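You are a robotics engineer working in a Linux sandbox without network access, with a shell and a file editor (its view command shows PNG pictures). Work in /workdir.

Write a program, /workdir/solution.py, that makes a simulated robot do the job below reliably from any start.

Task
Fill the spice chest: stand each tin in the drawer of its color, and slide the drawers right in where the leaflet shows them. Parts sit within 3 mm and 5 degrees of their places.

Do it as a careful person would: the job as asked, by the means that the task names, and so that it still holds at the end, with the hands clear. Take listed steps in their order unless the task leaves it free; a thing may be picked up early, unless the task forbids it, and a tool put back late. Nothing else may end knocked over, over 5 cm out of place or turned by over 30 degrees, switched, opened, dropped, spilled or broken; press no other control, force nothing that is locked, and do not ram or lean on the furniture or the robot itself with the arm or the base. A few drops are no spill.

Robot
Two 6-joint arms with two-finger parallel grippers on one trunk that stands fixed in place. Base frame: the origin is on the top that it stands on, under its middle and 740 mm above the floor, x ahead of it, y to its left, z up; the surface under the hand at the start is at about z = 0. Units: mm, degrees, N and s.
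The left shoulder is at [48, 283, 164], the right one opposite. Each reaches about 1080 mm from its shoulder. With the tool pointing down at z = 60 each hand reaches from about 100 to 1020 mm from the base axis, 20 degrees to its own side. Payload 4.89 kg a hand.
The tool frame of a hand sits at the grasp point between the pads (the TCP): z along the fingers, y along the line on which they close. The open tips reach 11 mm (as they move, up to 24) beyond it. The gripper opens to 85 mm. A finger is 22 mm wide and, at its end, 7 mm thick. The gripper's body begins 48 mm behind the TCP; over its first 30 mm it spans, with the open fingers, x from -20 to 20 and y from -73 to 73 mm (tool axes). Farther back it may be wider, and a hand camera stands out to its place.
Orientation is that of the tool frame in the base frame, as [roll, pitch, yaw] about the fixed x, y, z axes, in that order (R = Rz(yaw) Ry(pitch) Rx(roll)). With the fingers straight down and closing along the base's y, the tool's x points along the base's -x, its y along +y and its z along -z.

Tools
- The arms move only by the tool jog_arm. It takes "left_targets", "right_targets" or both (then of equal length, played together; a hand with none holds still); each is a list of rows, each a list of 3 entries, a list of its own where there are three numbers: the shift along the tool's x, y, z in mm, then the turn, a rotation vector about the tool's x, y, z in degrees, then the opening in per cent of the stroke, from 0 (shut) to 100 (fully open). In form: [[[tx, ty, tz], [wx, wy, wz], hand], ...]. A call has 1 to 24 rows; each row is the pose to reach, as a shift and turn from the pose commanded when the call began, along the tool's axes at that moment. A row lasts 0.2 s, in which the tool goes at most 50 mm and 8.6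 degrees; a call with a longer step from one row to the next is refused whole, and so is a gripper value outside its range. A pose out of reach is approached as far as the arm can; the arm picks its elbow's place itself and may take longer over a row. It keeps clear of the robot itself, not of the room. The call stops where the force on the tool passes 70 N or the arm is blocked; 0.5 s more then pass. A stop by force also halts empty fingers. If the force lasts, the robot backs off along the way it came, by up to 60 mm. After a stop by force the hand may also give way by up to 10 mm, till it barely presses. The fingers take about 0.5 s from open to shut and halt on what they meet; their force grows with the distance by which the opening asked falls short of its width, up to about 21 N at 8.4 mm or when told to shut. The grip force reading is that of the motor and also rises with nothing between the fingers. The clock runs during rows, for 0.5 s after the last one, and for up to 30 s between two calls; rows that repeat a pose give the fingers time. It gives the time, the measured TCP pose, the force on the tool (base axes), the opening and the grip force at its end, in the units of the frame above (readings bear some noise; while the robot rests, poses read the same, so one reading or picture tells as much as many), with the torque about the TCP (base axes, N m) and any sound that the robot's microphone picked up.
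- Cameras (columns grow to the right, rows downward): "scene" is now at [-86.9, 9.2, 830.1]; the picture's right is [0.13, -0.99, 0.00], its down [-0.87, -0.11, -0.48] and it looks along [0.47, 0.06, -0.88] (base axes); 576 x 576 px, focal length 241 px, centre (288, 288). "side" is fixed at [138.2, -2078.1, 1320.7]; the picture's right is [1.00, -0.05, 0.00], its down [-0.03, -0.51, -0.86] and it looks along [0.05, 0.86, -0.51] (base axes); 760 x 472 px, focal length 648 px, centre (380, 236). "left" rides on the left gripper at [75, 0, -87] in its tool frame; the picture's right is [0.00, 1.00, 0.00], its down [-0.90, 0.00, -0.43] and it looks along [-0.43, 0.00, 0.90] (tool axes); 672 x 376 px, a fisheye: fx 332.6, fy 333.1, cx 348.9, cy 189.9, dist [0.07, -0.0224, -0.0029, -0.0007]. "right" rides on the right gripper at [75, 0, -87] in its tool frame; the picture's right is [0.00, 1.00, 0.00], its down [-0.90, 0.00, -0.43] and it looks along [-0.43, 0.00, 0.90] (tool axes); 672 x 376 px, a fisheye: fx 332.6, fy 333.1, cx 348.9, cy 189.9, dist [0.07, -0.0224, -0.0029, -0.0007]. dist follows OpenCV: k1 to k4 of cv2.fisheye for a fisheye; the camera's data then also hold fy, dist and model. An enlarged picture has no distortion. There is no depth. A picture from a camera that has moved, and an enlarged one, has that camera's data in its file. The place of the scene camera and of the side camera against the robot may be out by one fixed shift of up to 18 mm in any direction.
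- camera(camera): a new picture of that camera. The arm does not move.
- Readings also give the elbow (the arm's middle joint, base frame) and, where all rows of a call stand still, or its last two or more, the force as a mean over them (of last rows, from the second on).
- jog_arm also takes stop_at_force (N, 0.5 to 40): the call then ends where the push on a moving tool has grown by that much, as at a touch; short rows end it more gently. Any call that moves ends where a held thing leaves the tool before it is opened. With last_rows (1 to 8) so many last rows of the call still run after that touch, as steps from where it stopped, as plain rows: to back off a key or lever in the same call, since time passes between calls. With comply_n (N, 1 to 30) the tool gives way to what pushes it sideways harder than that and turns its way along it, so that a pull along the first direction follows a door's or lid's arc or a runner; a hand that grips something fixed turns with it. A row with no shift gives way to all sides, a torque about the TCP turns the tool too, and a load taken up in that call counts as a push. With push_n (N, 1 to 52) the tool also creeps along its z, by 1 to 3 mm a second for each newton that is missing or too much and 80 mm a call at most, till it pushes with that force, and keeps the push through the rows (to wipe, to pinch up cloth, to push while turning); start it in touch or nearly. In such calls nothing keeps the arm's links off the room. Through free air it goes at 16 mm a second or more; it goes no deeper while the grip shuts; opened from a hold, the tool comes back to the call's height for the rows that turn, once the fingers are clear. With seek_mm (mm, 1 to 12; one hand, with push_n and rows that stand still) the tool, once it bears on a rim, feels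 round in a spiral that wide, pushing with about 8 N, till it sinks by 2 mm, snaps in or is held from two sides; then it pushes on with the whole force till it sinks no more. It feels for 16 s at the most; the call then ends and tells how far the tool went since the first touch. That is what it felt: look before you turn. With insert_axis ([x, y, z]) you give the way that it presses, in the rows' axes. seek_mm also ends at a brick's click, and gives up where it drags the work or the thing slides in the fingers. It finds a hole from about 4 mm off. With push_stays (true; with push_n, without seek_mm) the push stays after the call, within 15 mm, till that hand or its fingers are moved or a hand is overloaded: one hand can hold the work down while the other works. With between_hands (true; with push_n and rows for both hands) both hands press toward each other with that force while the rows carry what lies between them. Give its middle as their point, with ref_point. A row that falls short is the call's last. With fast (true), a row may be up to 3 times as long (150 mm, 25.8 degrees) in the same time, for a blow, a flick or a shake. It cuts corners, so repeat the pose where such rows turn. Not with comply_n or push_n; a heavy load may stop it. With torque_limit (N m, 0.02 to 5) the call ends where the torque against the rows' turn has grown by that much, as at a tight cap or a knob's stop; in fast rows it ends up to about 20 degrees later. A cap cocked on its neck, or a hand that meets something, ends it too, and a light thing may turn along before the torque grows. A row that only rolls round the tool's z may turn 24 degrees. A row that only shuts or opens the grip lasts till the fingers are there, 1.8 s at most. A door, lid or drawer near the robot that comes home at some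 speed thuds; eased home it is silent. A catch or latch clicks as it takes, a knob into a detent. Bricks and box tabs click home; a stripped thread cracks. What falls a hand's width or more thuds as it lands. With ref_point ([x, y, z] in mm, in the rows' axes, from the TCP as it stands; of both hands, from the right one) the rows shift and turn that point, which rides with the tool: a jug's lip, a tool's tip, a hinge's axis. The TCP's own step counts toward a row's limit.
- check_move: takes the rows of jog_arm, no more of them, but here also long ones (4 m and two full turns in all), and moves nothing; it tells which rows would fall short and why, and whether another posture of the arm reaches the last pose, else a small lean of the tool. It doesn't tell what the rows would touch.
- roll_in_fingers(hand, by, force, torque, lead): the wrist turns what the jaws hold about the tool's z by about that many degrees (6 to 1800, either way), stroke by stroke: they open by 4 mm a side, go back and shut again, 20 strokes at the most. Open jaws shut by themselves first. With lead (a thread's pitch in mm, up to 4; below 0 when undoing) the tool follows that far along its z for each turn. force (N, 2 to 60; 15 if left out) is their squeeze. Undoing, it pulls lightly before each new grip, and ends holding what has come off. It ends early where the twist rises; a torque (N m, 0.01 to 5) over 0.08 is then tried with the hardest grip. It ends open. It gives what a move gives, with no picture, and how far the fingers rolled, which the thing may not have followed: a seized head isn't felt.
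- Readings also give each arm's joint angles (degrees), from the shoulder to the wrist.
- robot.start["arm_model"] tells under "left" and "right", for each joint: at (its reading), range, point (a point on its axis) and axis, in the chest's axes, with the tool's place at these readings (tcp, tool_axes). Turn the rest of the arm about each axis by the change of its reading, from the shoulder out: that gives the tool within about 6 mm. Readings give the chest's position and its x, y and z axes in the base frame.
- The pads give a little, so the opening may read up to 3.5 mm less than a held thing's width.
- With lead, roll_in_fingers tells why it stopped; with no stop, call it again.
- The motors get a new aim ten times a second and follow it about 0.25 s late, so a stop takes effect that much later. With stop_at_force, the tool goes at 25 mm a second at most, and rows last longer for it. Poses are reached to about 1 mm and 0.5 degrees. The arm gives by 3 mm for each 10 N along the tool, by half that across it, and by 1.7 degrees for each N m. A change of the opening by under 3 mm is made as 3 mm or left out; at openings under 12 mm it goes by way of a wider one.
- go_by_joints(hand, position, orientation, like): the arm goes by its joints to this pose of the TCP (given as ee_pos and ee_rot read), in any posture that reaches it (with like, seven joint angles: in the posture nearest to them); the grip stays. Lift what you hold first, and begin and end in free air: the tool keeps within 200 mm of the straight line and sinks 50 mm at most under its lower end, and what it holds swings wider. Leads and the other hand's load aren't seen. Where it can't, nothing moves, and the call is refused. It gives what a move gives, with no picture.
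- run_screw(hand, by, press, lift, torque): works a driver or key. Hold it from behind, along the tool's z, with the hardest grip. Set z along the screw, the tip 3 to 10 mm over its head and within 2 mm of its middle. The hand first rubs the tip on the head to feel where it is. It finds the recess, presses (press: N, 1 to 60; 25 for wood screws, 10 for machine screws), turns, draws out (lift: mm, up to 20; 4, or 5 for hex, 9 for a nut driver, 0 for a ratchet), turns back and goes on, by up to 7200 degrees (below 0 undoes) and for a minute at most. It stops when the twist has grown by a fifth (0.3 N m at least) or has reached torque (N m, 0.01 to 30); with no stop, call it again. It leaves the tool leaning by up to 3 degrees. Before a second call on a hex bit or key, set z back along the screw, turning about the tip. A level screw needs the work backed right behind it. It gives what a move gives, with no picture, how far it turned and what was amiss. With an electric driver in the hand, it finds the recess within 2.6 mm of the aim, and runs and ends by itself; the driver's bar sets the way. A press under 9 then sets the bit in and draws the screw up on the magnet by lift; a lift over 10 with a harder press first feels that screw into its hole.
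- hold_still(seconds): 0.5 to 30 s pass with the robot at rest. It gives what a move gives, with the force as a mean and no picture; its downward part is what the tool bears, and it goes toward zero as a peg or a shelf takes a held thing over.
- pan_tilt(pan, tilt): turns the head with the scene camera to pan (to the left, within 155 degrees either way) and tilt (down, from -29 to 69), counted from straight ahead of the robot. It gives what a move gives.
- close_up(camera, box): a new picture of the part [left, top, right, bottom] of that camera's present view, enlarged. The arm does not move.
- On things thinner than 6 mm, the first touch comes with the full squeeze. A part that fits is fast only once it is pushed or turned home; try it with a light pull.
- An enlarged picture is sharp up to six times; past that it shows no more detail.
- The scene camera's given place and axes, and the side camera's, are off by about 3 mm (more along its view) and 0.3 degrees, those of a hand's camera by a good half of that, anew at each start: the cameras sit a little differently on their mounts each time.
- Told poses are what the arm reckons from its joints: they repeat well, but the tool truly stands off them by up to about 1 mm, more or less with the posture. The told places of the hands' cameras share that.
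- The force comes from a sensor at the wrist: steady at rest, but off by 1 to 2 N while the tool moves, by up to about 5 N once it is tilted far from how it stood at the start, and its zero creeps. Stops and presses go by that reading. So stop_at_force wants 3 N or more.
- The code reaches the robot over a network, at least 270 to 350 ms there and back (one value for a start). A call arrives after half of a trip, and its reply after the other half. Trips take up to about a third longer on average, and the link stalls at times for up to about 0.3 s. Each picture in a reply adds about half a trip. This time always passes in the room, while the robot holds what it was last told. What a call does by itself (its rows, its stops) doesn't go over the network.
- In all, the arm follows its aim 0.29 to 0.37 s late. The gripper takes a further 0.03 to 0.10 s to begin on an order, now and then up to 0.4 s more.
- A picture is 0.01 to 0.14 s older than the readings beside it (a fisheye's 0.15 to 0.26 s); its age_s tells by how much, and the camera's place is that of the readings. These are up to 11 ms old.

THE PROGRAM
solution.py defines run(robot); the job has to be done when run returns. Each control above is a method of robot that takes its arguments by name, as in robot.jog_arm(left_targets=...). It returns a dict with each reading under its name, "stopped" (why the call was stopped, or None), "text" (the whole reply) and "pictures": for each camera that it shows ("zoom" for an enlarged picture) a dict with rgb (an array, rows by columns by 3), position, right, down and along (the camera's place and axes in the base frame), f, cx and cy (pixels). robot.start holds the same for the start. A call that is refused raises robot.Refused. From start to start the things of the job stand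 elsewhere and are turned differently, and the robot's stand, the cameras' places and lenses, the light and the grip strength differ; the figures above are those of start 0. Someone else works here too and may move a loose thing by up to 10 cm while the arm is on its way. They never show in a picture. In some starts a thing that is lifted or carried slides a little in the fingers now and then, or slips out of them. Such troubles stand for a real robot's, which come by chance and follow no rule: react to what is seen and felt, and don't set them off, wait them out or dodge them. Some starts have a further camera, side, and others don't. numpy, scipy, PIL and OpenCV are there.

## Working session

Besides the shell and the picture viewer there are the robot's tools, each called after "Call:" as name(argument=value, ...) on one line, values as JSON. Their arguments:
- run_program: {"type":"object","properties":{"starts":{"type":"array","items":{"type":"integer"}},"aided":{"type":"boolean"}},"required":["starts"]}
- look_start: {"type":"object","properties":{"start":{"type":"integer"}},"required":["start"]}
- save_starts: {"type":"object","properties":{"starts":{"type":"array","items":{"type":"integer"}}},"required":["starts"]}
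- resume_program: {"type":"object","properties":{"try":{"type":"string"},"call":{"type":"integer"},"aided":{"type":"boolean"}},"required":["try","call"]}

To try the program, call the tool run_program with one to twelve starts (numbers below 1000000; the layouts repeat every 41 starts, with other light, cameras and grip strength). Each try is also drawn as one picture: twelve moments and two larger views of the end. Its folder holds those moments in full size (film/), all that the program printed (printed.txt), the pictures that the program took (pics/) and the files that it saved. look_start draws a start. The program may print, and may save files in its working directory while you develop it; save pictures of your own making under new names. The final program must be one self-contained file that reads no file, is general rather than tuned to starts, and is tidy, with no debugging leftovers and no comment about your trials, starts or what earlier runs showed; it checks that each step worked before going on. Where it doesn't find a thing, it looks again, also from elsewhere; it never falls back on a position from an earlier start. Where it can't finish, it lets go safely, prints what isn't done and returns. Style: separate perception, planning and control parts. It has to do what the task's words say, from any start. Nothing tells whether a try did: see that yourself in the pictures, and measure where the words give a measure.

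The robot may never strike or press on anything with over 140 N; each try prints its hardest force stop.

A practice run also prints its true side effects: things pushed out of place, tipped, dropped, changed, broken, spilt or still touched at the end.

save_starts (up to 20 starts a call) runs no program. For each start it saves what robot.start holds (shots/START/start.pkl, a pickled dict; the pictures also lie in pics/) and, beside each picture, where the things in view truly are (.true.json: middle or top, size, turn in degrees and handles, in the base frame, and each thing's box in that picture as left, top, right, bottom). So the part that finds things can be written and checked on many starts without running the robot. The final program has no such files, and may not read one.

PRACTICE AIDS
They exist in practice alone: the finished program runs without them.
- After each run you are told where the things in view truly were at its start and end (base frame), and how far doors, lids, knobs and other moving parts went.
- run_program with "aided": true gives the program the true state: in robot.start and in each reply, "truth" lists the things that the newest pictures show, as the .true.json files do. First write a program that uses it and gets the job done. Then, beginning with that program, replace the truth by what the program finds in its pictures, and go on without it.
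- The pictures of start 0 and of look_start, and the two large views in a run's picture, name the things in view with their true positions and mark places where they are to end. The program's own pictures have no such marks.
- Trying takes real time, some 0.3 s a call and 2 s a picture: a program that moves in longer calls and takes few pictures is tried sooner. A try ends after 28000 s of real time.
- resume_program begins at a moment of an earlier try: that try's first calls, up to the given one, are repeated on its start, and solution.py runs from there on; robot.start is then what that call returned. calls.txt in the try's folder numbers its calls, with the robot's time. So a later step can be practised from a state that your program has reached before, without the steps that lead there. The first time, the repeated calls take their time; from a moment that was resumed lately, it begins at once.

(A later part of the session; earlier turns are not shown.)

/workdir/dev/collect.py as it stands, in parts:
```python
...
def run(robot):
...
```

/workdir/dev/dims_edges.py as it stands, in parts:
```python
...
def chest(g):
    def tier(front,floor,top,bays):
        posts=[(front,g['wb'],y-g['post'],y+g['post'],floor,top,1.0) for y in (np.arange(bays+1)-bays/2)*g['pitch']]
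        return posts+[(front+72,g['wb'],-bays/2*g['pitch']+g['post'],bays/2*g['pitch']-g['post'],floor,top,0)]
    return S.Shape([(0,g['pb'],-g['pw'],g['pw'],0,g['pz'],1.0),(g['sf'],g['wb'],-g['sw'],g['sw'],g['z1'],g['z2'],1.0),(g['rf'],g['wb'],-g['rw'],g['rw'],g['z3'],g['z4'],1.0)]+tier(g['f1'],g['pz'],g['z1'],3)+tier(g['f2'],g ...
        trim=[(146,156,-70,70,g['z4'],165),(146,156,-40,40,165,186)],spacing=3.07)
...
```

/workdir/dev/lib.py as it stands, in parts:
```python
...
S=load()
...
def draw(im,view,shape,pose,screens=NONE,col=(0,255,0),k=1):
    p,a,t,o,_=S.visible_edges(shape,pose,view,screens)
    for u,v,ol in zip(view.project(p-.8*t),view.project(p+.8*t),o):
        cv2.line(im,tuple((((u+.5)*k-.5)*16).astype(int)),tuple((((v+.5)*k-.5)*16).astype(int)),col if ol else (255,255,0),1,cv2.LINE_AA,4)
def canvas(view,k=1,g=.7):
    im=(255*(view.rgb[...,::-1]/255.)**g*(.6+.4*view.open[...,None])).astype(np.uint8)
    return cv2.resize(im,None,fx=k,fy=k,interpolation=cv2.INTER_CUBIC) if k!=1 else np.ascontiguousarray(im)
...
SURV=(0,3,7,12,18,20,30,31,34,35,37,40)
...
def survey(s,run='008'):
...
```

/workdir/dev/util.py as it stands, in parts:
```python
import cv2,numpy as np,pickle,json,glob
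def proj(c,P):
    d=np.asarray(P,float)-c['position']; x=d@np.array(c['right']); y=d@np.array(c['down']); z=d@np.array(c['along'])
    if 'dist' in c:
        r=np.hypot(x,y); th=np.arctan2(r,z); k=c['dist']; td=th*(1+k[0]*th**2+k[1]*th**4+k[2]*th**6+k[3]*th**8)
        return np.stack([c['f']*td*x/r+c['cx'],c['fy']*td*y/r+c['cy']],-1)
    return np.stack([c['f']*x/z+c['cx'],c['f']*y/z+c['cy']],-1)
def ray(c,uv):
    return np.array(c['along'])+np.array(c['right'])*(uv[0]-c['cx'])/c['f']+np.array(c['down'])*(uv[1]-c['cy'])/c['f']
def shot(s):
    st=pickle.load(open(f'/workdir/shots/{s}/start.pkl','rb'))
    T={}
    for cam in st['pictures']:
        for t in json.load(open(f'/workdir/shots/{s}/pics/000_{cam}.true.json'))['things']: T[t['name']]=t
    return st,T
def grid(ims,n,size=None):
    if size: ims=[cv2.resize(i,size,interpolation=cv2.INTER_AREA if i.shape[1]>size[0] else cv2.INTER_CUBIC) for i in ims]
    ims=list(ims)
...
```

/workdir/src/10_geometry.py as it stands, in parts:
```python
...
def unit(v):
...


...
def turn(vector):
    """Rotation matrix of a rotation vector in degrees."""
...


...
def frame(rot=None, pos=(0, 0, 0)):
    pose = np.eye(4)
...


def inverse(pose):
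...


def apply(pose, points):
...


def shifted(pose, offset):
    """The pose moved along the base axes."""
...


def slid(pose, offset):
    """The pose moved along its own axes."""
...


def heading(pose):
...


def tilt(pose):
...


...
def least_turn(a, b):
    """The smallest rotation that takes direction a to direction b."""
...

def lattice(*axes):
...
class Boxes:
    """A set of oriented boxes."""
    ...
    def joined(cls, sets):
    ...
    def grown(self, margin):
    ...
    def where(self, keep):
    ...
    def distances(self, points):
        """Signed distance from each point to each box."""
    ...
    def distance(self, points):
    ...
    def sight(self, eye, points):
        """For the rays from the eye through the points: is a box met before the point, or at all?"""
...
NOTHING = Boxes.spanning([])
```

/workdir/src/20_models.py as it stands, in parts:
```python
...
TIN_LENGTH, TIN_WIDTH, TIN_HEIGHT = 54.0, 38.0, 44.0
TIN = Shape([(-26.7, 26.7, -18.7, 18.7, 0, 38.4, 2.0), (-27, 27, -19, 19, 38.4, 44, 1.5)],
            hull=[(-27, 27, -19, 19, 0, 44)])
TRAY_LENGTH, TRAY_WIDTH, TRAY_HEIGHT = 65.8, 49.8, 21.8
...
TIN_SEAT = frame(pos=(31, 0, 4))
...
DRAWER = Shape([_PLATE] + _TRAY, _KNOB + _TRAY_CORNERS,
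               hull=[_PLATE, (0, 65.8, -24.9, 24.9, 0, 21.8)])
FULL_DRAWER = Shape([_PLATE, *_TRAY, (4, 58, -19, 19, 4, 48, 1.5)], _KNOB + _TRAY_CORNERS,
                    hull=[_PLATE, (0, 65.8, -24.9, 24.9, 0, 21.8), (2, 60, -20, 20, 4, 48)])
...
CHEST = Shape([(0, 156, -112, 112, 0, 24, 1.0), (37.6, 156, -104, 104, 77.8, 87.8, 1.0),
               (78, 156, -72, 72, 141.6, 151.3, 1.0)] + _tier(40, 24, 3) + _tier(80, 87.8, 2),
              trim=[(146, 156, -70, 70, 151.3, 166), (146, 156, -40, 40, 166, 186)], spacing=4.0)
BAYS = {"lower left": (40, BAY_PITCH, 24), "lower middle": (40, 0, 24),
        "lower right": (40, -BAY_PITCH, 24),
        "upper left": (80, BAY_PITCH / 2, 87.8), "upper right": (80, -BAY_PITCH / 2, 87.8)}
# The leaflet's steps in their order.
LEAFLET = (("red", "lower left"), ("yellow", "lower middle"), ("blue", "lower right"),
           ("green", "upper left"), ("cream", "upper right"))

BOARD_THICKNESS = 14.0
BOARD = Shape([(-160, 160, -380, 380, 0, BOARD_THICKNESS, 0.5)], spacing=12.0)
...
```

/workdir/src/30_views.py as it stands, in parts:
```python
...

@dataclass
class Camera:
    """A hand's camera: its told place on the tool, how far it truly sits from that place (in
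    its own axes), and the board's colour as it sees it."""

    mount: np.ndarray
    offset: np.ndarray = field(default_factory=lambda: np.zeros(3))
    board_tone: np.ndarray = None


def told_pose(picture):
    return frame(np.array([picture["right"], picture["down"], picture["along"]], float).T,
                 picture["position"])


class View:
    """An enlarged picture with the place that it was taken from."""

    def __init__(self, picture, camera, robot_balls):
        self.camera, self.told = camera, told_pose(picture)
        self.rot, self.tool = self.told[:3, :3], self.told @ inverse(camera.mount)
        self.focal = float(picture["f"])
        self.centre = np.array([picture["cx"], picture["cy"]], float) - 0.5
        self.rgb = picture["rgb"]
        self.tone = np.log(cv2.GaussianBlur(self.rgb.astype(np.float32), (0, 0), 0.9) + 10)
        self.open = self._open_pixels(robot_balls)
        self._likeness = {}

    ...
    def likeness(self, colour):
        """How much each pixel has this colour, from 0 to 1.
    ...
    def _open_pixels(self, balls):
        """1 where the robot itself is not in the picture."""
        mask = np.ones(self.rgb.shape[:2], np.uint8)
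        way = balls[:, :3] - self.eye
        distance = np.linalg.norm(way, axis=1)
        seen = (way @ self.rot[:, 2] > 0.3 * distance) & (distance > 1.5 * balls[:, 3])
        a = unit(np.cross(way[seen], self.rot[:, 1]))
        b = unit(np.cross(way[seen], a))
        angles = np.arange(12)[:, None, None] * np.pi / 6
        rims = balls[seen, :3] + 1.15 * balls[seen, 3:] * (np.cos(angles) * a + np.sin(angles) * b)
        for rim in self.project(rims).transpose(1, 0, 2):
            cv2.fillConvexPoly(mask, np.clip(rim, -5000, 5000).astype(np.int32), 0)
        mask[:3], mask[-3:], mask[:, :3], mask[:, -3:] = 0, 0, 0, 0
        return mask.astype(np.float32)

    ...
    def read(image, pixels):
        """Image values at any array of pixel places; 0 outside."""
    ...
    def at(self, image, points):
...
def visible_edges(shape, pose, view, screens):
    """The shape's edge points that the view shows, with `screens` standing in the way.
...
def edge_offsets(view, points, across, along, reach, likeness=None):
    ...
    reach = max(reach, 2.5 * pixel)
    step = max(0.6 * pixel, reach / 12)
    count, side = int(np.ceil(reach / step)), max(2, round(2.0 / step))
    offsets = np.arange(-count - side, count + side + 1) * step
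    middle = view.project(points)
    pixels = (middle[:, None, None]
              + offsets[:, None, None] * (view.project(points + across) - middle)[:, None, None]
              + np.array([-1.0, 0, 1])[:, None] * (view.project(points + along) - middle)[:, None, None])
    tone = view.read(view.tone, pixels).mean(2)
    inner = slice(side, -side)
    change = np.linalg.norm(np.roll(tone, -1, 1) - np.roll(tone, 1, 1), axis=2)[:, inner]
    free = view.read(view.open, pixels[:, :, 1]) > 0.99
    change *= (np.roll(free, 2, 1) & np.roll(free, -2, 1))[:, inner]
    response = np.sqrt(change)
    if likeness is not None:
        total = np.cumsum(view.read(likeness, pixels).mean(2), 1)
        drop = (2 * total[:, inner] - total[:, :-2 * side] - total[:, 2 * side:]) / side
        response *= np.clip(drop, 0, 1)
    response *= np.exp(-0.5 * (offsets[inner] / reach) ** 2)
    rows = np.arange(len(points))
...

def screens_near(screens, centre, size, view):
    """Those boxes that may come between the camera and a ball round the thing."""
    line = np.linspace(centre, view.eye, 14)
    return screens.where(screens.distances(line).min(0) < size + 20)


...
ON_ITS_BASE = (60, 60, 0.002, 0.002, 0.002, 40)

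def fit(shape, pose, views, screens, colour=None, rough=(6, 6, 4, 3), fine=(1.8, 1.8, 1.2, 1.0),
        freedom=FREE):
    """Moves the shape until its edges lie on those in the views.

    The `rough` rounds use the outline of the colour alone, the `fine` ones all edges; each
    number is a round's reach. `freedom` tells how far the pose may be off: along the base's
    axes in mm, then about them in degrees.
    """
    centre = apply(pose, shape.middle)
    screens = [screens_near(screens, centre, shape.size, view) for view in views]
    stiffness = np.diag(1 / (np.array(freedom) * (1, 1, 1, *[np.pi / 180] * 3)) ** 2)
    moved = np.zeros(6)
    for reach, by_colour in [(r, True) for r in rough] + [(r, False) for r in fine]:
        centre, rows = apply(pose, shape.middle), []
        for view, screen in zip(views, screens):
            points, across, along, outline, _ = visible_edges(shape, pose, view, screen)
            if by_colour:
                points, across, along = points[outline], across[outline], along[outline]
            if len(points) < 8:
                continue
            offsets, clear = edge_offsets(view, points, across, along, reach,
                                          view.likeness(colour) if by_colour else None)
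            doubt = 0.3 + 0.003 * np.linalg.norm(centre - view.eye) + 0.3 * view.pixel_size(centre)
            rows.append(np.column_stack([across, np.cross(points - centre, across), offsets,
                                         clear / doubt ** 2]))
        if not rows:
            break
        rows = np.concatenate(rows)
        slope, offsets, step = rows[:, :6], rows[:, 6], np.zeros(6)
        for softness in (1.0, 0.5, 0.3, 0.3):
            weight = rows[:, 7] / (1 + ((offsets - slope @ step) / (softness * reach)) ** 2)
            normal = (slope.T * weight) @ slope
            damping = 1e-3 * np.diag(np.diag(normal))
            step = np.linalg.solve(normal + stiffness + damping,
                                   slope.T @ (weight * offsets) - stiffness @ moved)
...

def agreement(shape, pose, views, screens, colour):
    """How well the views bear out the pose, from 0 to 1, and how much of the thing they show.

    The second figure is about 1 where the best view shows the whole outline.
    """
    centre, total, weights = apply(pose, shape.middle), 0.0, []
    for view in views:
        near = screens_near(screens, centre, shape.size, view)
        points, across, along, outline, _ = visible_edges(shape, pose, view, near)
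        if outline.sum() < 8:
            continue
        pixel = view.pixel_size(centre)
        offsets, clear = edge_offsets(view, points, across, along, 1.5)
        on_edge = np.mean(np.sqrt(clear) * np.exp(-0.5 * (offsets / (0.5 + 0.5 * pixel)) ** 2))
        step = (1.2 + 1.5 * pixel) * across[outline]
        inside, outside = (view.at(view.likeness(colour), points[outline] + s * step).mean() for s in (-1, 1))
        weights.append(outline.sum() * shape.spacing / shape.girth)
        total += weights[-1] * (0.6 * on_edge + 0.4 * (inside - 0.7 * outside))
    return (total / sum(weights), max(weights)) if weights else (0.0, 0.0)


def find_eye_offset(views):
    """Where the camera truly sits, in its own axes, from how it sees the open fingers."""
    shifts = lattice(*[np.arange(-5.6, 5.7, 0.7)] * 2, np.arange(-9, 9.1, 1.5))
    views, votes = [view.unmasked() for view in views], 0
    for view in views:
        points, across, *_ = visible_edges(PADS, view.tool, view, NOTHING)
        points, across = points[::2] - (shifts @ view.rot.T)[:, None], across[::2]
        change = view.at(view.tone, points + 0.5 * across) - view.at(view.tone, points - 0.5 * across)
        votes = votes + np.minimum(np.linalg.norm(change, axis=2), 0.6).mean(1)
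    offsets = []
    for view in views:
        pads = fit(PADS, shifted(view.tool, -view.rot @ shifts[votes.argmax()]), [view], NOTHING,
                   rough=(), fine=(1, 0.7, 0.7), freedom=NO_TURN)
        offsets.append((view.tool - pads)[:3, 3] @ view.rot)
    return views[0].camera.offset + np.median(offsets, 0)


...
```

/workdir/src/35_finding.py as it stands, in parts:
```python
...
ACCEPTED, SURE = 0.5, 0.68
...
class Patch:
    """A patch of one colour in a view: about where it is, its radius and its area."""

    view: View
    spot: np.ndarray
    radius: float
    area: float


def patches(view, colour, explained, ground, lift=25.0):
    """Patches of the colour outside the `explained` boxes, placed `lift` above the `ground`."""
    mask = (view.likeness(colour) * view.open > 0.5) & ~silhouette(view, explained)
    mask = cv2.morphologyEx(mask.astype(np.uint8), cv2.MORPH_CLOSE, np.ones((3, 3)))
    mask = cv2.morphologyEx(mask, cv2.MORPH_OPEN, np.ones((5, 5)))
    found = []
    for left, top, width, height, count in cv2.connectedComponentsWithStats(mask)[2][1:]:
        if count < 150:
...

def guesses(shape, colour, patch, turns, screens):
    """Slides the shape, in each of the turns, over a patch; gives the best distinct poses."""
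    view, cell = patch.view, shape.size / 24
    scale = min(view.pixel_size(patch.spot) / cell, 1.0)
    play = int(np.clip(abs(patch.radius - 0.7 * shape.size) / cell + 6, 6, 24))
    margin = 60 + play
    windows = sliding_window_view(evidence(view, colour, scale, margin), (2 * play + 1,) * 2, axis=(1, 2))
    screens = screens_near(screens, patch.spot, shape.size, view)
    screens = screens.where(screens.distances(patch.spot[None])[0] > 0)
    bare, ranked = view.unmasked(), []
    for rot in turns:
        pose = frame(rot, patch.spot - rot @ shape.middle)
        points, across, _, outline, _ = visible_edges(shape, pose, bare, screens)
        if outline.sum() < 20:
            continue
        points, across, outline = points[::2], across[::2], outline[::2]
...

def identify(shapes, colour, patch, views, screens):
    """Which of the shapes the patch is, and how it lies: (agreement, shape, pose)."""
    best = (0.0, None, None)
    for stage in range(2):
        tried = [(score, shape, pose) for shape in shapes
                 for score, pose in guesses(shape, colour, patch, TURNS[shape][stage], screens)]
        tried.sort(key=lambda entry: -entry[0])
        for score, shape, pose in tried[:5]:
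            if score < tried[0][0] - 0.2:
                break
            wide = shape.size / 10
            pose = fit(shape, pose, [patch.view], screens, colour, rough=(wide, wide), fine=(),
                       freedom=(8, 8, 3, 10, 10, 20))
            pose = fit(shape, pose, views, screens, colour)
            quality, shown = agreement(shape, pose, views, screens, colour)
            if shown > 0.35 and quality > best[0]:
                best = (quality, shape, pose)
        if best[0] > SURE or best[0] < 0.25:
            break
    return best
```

```bash
cd /workdir && python3 - <<'E'
s=open('src/30_views.py').read()
s=s.replace('''        self.tone = np.log(cv2.GaussianBlur(self.rgb.astype(np.float32), (0, 0), 0.9) + 10)
''','''        self.light = cv2.GaussianBlur(picture["rgb"].astype(np.float32), (0, 0), 0.9) + 10
        self.tone = np.log(self.light)
''').replace('        self.rgb = picture["rgb"]\n','').replace("self.rgb.shape","self.tone.shape")
s=s.replace('''    tone = view.read(view.tone, pixels).mean(2)
    inner = slice(side, -side)
    change = np.linalg.norm(np.roll(tone, -1, 1) - np.roll(tone, 1, 1), axis=2)[:, inner]
''','''    light = view.read(view.light, pixels).mean(2)
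    light /= light.mean(1, keepdims=True) + 1
    inner = slice(side, -side)
    change = np.linalg.norm(np.roll(light, -1, 1) - np.roll(light, 1, 1), axis=2)[:, inner]
''')
a=s.index("def screens_near"); b=s.index("FREE = ")
s=s[:a]+'''@dataclass
class Company:
    """What else is about: boxes that may hide a thing, and those of them that share its colour."""

    screens: Boxes = NOTHING
    kin: Boxes = NOTHING

    def before(self, centre, size, view):
        """The screens that may come between the camera and a ball round the thing."""
        line = np.linspace(centre, view.eye, 14)
        return self.screens.where(self.screens.distances(line).min(0) < size + 20)

    def other_colour(self, view, points, across):
        """Which outline points have another colour beyond them."""
        return ~self.kin.sight(view.eye, points + 3 * across)[1]


'''+s[b:]
s=s.replace("def fit(shape, pose, views, screens,","def fit(shape, pose, views, company,")
s=s.replace("screens = [screens_near(screens, centre, shape.size, view) for view in views]","screens = [company.before(centre, shape.size, view) for view in views]")
s=s.replace("""            if by_colour:
                points,""","""            if by_colour:
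                outline &= company.other_colour(view, points, across)
                points,""")
s=s.replace("""        if not rows:
            break""","""        if not rows:
            continue""")
s=s.replace("def agreement(shape, pose, views, screens, colour)","def agreement(shape, pose, views, company, colour)")
s=s.replace("""        near = screens_near(screens, centre, shape.size, view)
        points, across, along, outline, _ = visible_edges(shape, pose, view, near)""","""        screens = company.before(centre, shape.size, view)
        points, across, along, outline, _ = visible_edges(shape, pose, view, screens)""")
s=s.replace("""        step = (1.2 + 1.5 * pixel) * across[outline]
        inside, outside = (view.at(view.likeness(colour), points[outline] + s * step).mean() for s in (-1, 1))
""","""        points, across, likeness = points[outline], across[outline], view.likeness(colour)
        inside, outside = (view.at(likeness, points + s * (1.2 + 1.5 * pixel) * across) for s in (-1, 1))
        stands_out = np.mean(inside - 0.7 * outside * company.other_colour(view, points, across))
""").replace("0.4 * (inside - 0.7 * outside))","0.4 * stands_out)")
s=s.replace("[view], NOTHING,\n","[view], Company(),\n")
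s=s.replace('''def find_eye_offset''','''def lid_vote(pose, views, company):
    """Above 0 if a tin's lettering, on its lid and high on its ends, is where the pose has it."""
    lid = lattice(np.arange(-18, 19), np.arange(-11, 12), [TIN_HEIGHT])
    band = lattice([TIN_LENGTH / 2], np.arange(-13, 14), np.arange(24, 33))
    faces = [(Z, lid, None), (-Z, None, lid * (1, 1, 0))]
    faces += [(s * X, band * (s, 1, 1), band * (s, 1, -1) + TIN_HEIGHT * Z) for s in (-1, 1)]

    def ink(view, points):
        if points is None:
            return 0.08
        points = apply(pose, points)
        points = points[(view.at(view.open, points) > 0.99) & ~company.screens.sight(view.eye, points)[0]]
        tones = view.at(view.tone, points).mean(1)
        return np.percentile(np.abs(tones - np.median(tones)), 92) if len(points) > 150 else np.nan

    vote = 0.0
    for view, (normal, lettered, blank) in itertools.product(views, faces):
        facing = unit(apply(inverse(pose), view.eye) - TIN.middle) @ normal
        if facing > 0.3:
            vote += facing * np.nan_to_num(np.clip((ink(view, lettered) - ink(view, blank)) / 0.06, -1, 1))
    return vote


def find_eye_offset''')
s+='''

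def find_board(views):
    """The board's pose: the rectangle of its size that holds the most of its colour."""
    cell, best = 5.0, (-np.inf, None)
    grid = lattice(np.arange(0, 750, cell), np.arange(-700, 800, cell), [BOARD_THICKNESS])
    for yaw in range(-12, 13, 3):
        points = grid @ turn(yaw * Z).T
        seen = np.array([view.at(view.open, points) for view in views])
        votes = np.array([2 * view.at(view.likeness("board"), points) - 1 for view in views])
        votes = ((votes * seen).sum(0) / np.maximum(seen.sum(0), 1)).reshape(150, -1)
        size = tuple(int(side / cell) + 1 for side in (BOARD.high - BOARD.low)[1::-1])
        sums = cv2.boxFilter(votes + 0.3, -1, size, borderType=cv2.BORDER_CONSTANT).ravel()
        if sums.max() > best[0]:
            best = (sums.max(), frame(turn(yaw * Z), points[sums.argmax()] * (1, 1, 0)))
    return fit(BOARD, best[1], views, Company(), "board", rough=(20, 20, 10, 5, 3), fine=(),
               freedom=ON_ITS_BASE)
'''
open('src/30_views.py','w').write(s)
s=open('src/35_finding.py').read()
s=s.replace("def guesses(shape, colour, patch, turns, screens)","def guesses(shape, colour, patch, turns, company)").replace("screens = screens_near(screens, patch.spot, shape.size, view)","screens = company.before(patch.spot, shape.size, view)")
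a=s.index("def identify")
s=s[:a]+s[a:].replace("screens","company")
s+='''

@dataclass(eq=False)
class Thing:
    """`pose` is where it was last seen; it is `lost` while it is not known to be there."""

    name: str
    colour: str
    shape: Shape
    pose: np.ndarray = None
    lost: bool = True

    @property
    def middle(self):
        return apply(self.pose, self.shape.middle)


class Scene:
    """What is known of the things, kept up to date from pictures."""

    def __init__(self):
        self.board, self.chest = Thing("board", "board", BOARD), Thing("chest", "wood", CHEST)
        self.tins = {colour: Thing(f"{colour} tin", colour, TIN) for colour in LEAFLET}
        self.drawers = {colour: Thing(f"{colour} drawer", colour, DRAWER) for colour in LEAFLET}
        self.parts = [*self.drawers.values(), *self.tins.values()]
        self.things = [self.board, self.chest, *self.parts]
        self.held = None
        self.room_origin = None

    # ----- how things stand to each other

    def bay(self, colour):
        """The pose of the drawer of this colour when it is right in."""
        return slid(self.chest.pose, BAYS[LEAFLET[colour]])

    def loaded(self, colour):
        tin, drawer = self.tins[colour], self.drawers[colour]
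        if tin.pose is None or drawer.pose is None or tin is self.held:
            return False
        off = inverse(drawer.pose @ TIN_SEAT) @ tin.pose
        return bool(np.all(np.abs(off[:3, 3]) < (6, 4, 3)) and tilt(off) < 5 and abs(off[0, 0]) > 0.98)

    def way_left(self, colour):
        """How far the drawer has still to slide, or None if it does not lie in the mouth of its bay."""
        drawer = self.drawers[colour]
        if drawer.pose is None or drawer is self.held:
            return None
        off = inverse(self.bay(colour)) @ drawer.pose
        rear = apply(off, TRAY_LENGTH * X)
        inside = 3 < rear[0] < TRAY_LENGTH + 5 and np.all(np.abs(rear[1:]) < 5) and off[0, 0] > 0.98
        return -off[0, 3] if inside and off[2, 2] > 0.98 else None

    def riders(self, thing):
        """The things that move along with this one."""
        if thing is self.chest:
            return [rider for colour, drawer in self.drawers.items() if self.way_left(colour) is not None
                    for rider in (drawer, *self.riders(drawer))]
        return [self.tins[thing.colour]] if thing.shape is DRAWER and self.loaded(thing.colour) else []

    def moving(self, thing, pose):
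        """The poses of a thing and its riders if it goes to `pose`, or away (None)."""
        riders = [] if thing.pose is None else self.riders(thing)
        step = None if pose is None or not riders else pose @ inverse(thing.pose)
        return {thing: pose, **{rider: None if step is None else step @ rider.pose for rider in riders}}

    def put(self, thing, pose):
        for each, new in self.moving(thing, pose).items():
            each.pose = new
        thing.lost = False

    def hulls(self, changes=()):
        poses = {thing: thing.pose for thing in self.things} | dict(changes)
        return Boxes.joined(thing.shape.hull.at(pose) for thing, pose in poses.items() if pose is not None)

    def company(self, colour, but):
        others = [thing for thing in self.things if not thing.lost and thing not in but]
        return Company(Boxes.joined(thing.shape.boxes.at(thing.pose) for thing in others),
                       Boxes.joined(thing.shape.hull.at(thing.pose) for thing in others
                                    if thing.colour == colour))

    def on_the_top(self, point):
        """Whether a point is where the parts can be: before the leaflet and short of the next job."""
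        if self.room_origin is None:
            return 100 < point[0] < 650 and abs(point[1]) < 500
        x, y = (point - self.room_origin)[:2]
        return point[0] > 20 and x < 190 and -570 < y < 640

    # ----- following things in pictures

    def update(self, views, focus=()):
        """Checks the things that the views show and looks for those that are lost.

        The things in `focus` are measured anew; the others only if they are in full view.
        """
        if self.board.lost:
            self._find_board(views)
        for thing in sorted(self.things[1:], key=lambda thing: thing is not self.held):
            if not thing.lost:
                self._follow(thing, views, thing in focus)
            if thing is self.chest and thing.lost:
                self._find_chest(views)
        if not self.chest.lost:
            for colour in LEAFLET:
                self._find_parts(colour, views)

    def _find_board(self, views):
        pose = find_board(views)
        if agreement(BOARD, pose, views, Company(), "board")[0] > 0.35:
            self.put(self.board, pose)

    def _find_chest(self, views):
        found = [patch for view in views for patch in patches(view, "wood", NOTHING, NOTHING, lift=90)
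                 if self.on_the_top(patch.spot) and 12000 < patch.area < 90000]
        for patch in sorted(found, key=Patch.rank)[:3]:
            quality, _, pose = identify([CHEST], "wood", patch, views, Company())
            if quality > ACCEPTED:
                self.put(self.chest, self._settled(self.chest, pose, views))
                if self.room_origin is None:
                    self.room_origin = self.chest.pose[:3, 3] * (1, 1, 0)
                return

    def _follow(self, thing, views, in_focus):
        company = self.company(thing.colour, but=[thing])
        quality, shown = agreement(thing.shape, thing.pose, views, company, thing.colour)
        if shown < (0.25 if in_focus else 0.7) or (thing is self.chest and not in_focus and quality > 0.55):
            return
        best = (0.0, None)
        for start in self._starts(thing):
            pose = self._settled(thing, fit(thing.shape, start, views, company, thing.colour), views)
            best = max(best, (agreement(thing.shape, pose, views, company, thing.colour)[0], pose),
                       key=lambda entry: entry[0])
            if best[0] > SURE:
                break
        if best[0] > ACCEPTED:
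            self.put(thing, best[1])
        else:
            thing.lost = True

    def _starts(self, thing):
        """Where to begin fitting: where it should be, then a little off that."""
        yield thing.pose
        if thing is self.chest:
            return
        middle, axis = frame(pos=thing.shape.middle), Y if thing is self.held else Z
        other = Z if thing is self.held else Y
        for shift, angle in ((5 * X, 0), (-5 * X, 0), (4 * other, 0), (-7 * other, 0), (0 * X, 12), (0 * X, -12)):
            yield thing.pose @ middle @ frame(turn(angle * axis), shift) @ inverse(middle)

    def _settled(self, thing, pose, views):
        """If the thing seems to lie flat on something, the best pose in which it does."""
        rot, middle = pose[:3, :3], apply(pose, thing.shape.middle)
        up = rot[:, np.abs(rot[2]).argmax()]
        up = up * np.sign(up[2])
        if thing is self.held or up[2] < np.cos(np.radians(5)):
            return pose
        level = frame(pos=middle) @ frame(least_turn(up, Z)) @ frame(pos=-middle) @ pose
        foot = apply(level, thing.shape.corners)[:, 2].min()
        company = self.company(thing.colour, but=[thing])
        probes = lattice(middle[0] + np.array([-8, 8]), middle[1] + np.array([-8, 8]),
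                         foot + np.arange(4.5, -4.5, -0.1))
        solid = probes[(company.screens.distance(probes) <= 0) | (probes[:, 2] <= 0), 2]
        if not len(solid) or solid.max() > foot + 4.4:
            return pose
        return fit(thing.shape, shifted(level, (solid.max() + 0.05 - foot) * Z), views, company,
                   rough=(), freedom=ON_ITS_BASE)

    def _find_parts(self, colour, views):
        """Accounts for the patches of a colour that no known thing explains."""
        tin, drawer, tried = self.tins[colour], self.drawers[colour], []
        ground = self.hulls({part: None for part in self.parts})
        for _ in range(6):
            known = [part for part in self.parts if not part.lost and colour in (part.colour, "cream")]
            explained = Boxes.joined(part.shape.hull.at(part.pose).grown(6) for part in known)
            wanted = [part for part in (tin, drawer) if part.lost]
            fresh = [patch for view in views for patch in patches(view, colour, explained, ground)
                     if self.on_the_top(patch.spot) and patch.area > (500 if wanted else 1400)
                     and not any(patch.repeats(other) for other in tried)]
            if not fresh:
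                return
            tried.append(min(fresh, key=Patch.rank))
            self._account_for(tried[-1], views, [part for part in wanted or (tin, drawer)
                                                 if part is not self.held or part.lost])

    def _account_for(self, patch, views, candidates):
        if not candidates:
            return
        colour = candidates[0].colour
        tin, drawer = self.tins[colour], self.drawers[colour]
        shapes = [part.shape for part in candidates] + [FULL_DRAWER] * (drawer in candidates)
        company = self.company(colour, but=candidates)
        quality, shape, pose = identify(shapes, colour, patch, views, company)
        if quality < (ACCEPTED if all(part.lost for part in candidates) else SURE):
            return
        if shape is TIN and lid_vote(pose, views, company) < 0:
            pose = pose @ frame(turn(180 * X), TIN_HEIGHT * Z)
        if shape is DRAWER and self.loaded(colour):
            tin.lost = True
        found = {TIN: {tin: pose}, DRAWER: {drawer: pose}, FULL_DRAWER: {drawer: pose, tin: pose @ TIN_SEAT}}
        for part, pose in found[shape].items():
            part.pose, part.lost = pose, False
            if part is self.held:
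                self.held = None
        for part in found[shape]:
            self._follow(part, views, in_focus=True)
'''
s=s.replace('''    area: float

''','''    area: float

    def rank(self):
        """Low for a large patch that is seen from straight above."""
        return -self.area * unit(self.view.eye - self.spot)[2] ** 3

    def repeats(self, other):
        return self.view is other.view and np.linalg.norm(self.spot - other.spot) < 15

''')
open('src/35_finding.py','w').write(s)
s=open('src/20_models.py').read()
s=s.replace('''LEAFLET = (("red", "lower left"), ("yellow", "lower middle"), ("blue", "lower right"),
           ("green", "upper left"), ("cream", "upper right"))''','''LEAFLET = {"red": "lower left", "yellow": "lower middle", "blue": "lower right",
           "green": "upper left", "cream": "upper right"}''')
open('src/20_models.py','w').write(s)
s=open('dev/lib.py').read()
s=s.replace("(view.rgb[...,::-1]/255.)","(np.clip(view.light-10,0,255)[...,::-1]/255.)")
open('dev/lib.py','w').write(s)
E
cat > dev/tsurvey.py <<'E'
import sys,time; sys.path.insert(0,'/workdir/dev')
from lib import *
for s in map(int,sys.argv[1:] or SURV):
    views,T=survey(s)
    for name,W in (('R',views[:3]),('L',views[3:])):
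        t0=time.time(); sc=S.Scene(); sc.update(W); o=[]; E=[]; Q=[]
        for th in sc.things:
            k=('board' if th is sc.board else 'chest' if th is sc.chest else th.name.split()[1],th.colour); _,tp,tt=T[k]
            if th.lost: o.append('LOST '+th.name); continue
            e=S.apply(th.pose,th.shape.middle)-S.apply(tp,th.shape.middle); m=180 if k[0]=='tin' else 360
            a=(S.heading(th.pose)-S.heading(tp)+m/2)%m-m/2; q=S.agreement(th.shape,th.pose,W,sc.company(th.colour,[th]),th.colour)
            if np.abs(e).max()>3 or abs(a)>3 or abs(S.tilt(th.pose)-tt)>3 or q[0]<.62: o.append(f'{th.name} {e.round(1)} {a:.0f} {S.tilt(th.pose):.0f}/{tt} q{q[0]:.2f},{q[1]:.2f}')
            else: E.append(e)
        print(s,name,round(time.time()-t0,1),np.mean(E,0).round(1) if E else '','; '.join(o))
E
python3 dev/tsurvey.py
```

```text
0 R 7.0 [-0.2 -0.3 -0.1] blue drawer [ 0.7 -1.7 -0.9] -1 12/19 q0.75,0.77
0 L 7.1 [ 0.1 -1.2 -0.2] 
3 R 9.5 [-1.3  1.1  0.3] yellow drawer [ -2.7  -1.8 -31.9] 1 179/0 q0.90,0.45; LOST red tin; blue tin [ 2.2  6.8 -6.1] 1 3/0 q0.83,0.59; LOST green tin
3 L 20.7 [ 1.4 -0.2 -0.1] chest [ 3.1  0.4 -0. ] 0 0/0 q0.64,0.77; cream drawer [-59.4 595.2 -35.6] -93 29/24 q0.48,0.91
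7 R 19.0 [-0.1  0.2 -0.2] 
7 L 11.4 [-0.3 -1.1 -0.3] 
12 R 13.4 [ 2.2 -1.  -0.1] board [ 3.6 -0.6  0. ] -0 0/0 q0.82,0.82; chest [ 4.4 -1.   0. ] -0 0/0 q0.66,0.61
12 L 27.9 [ 0.9 -0.9 -0.1] red tin [-0.  -2.6  2.3] -1 5/0 q0.83,1.46; cream tin [-387.2  823.5  -50. ] -74 46/0 q0.61,1.03
18 R 19.7 [ 0.7  2.  -0.3] 
18 L 20.4 [-0.3 -0.1  0.1] 
20 R 12.4 [ 0.8  0.1 -0.2] 
20 L 8.8 [ 1.5 -0.9 -0.2] red tin [3.  0.7 0. ] 1 0/0 q0.91,1.20
30 R 18.6 [ 0.4  0.  -0.2] 
30 L 12.0 [ 1.7  0.4 -0.2] chest [0.5 0.4 4.4] -0 1/0 q0.80,0.95
31 R 23.1 [ 0.6 -0.1 -0.3] 
31 L 28.6 [-1.6 -1.5 -0.4] red tin [-1.4 -0.  -4.8] -0 3/0 q0.84,0.90; green tin [-3.4 -1.1 -4. ] 1 32/31 q0.86,1.55; cream tin [112.5 112.3 173.9] -56 119/0 q0.71,0.81
34 R 9.5 [ 0.6 -0.1 -0.2] 
34 L 14.0 [ 1.3  0.2 -0.1] 
35 R 7.5 [ 0.8  0.2 -0.2] 
35 L 8.0 [ 0.6 -0.8 -0.2] cream drawer [-0.6 -1.2 -0.3] -0 11/15 q0.73,1.15
37 R 6.7 [ 0.3  0.6 -0.2] 
37 L 5.4 [ 1.  -2.2  0.1] board [ 1.7 -3.  -0. ] -0 0/0 q0.79,0.77; red tin [ 0.4 -3.4 -0. ] 2 0/0 q0.80,0.94; green tin [ 0.4 -3.2  0. ] -2 0/0 q0.76,0.94
40 R 8.3 [ 0.2  1.  -0.2] yellow drawer [-0.3  0.5  3.5] 0 13/12 q0.89,1.15; red tin [ 1.8  6.4 -6.4] 0 3/0 q0.90,1.11; green tin [-1.6 -5.4 14.1] -9 37/24 q0.81,1.29
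40 L 9.8 [ 1.  -0.5 -0.3] green tin [ 0.5 -0.8 -1.4] -5 25/24 q0.79,1.37
```

```bash
cd /workdir && cat > /tmp/a.py <<'E'
import sys,time,cProfile,pstats; sys.path.insert(0,'/workdir/dev')
from lib import *
ims=[]
for s,sl in ((3,slice(0,3)),(31,slice(3,6)),(40,slice(0,3))):
    views,T=survey(s); W=views[sl]; sc=S.Scene()
    if s==31: cProfile.run('sc.update(W)','/tmp/prof'); pstats.Stats('/tmp/prof').sort_stats('cumtime').print_stats(22)
    else: sc.update(W)
    for v in W:
        im=canvas(v)
        for th in sc.things:
            if not th.lost: draw(im,v,th.shape,th.pose,sc.company(th.colour,[th]).screens)
        ims.append(im)
cv2.imwrite('/tmp/a.png',grid(ims,3,(600,600)))
E
python3 /tmp/a.py | cut -c1-150 | grep -v '^$' | tail -24
```

```text
   List reduced from 308 to 22 due to restriction <22>
   ncalls  tottime  percall  cumtime  percall filename:lineno(function)
        1    0.000    0.000   30.235   30.235 {built-in method builtins.exec}
        1    0.000    0.000   30.234   30.234 <string>:1(<module>)
        1    0.000    0.000   30.234   30.234 /workdir/src/35_finding.py:239(update)
        5    0.001    0.000   29.580    5.916 /workdir/src/35_finding.py:316(_find_parts)
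       15    0.001    0.000   29.332    1.955 /workdir/src/35_finding.py:333(_account_for)
       16    0.014    0.001   28.112    1.757 /workdir/src/35_finding.py:130(identify)
       49    3.542    0.072   23.253    0.475 /workdir/src/35_finding.py:95(guesses)
    18442    2.889    0.000   15.245    0.001 /workdir/src/30_views.py:108(visible_edges)
    57150    3.236    0.000    6.270    0.000 /workdir/src/10_geometry.py:121(sight)
      198    0.262    0.001    5.732    0.029 /workdir/src/30_views.py:192(fit)
   267382    3.851    0.000    3.851    0.000 {method 'reduce' of 'numpy.ufunc' objects}
     2695    0.836    0.000    3.034    0.001 /workdir/src/30_views.py:134(edge_offsets)
    55166    0.075    0.000    2.455    0.000 {method 'mean' of 'numpy.ndarray' objects}
       49    0.556    0.011    2.213    0.045 /workdir/src/35_finding.py:80(evidence)
   104445    1.423    0.000    2.166    0.000 /workdir/src/10_geometry.py:104(_local)
    70968    0.535    0.000    1.815    0.000 /workdir/src/10_geometry.py:9(unit)
       13    0.001    0.000    1.583    0.122 /workdir/src/35_finding.py:271(_follow)
    73634    1.272    0.000    1.502    0.000 /workdir/src/30_views.py:84(project)
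    19190    0.046    0.000    1.257    0.000 /workdir/src/30_views.py:104(at)
```

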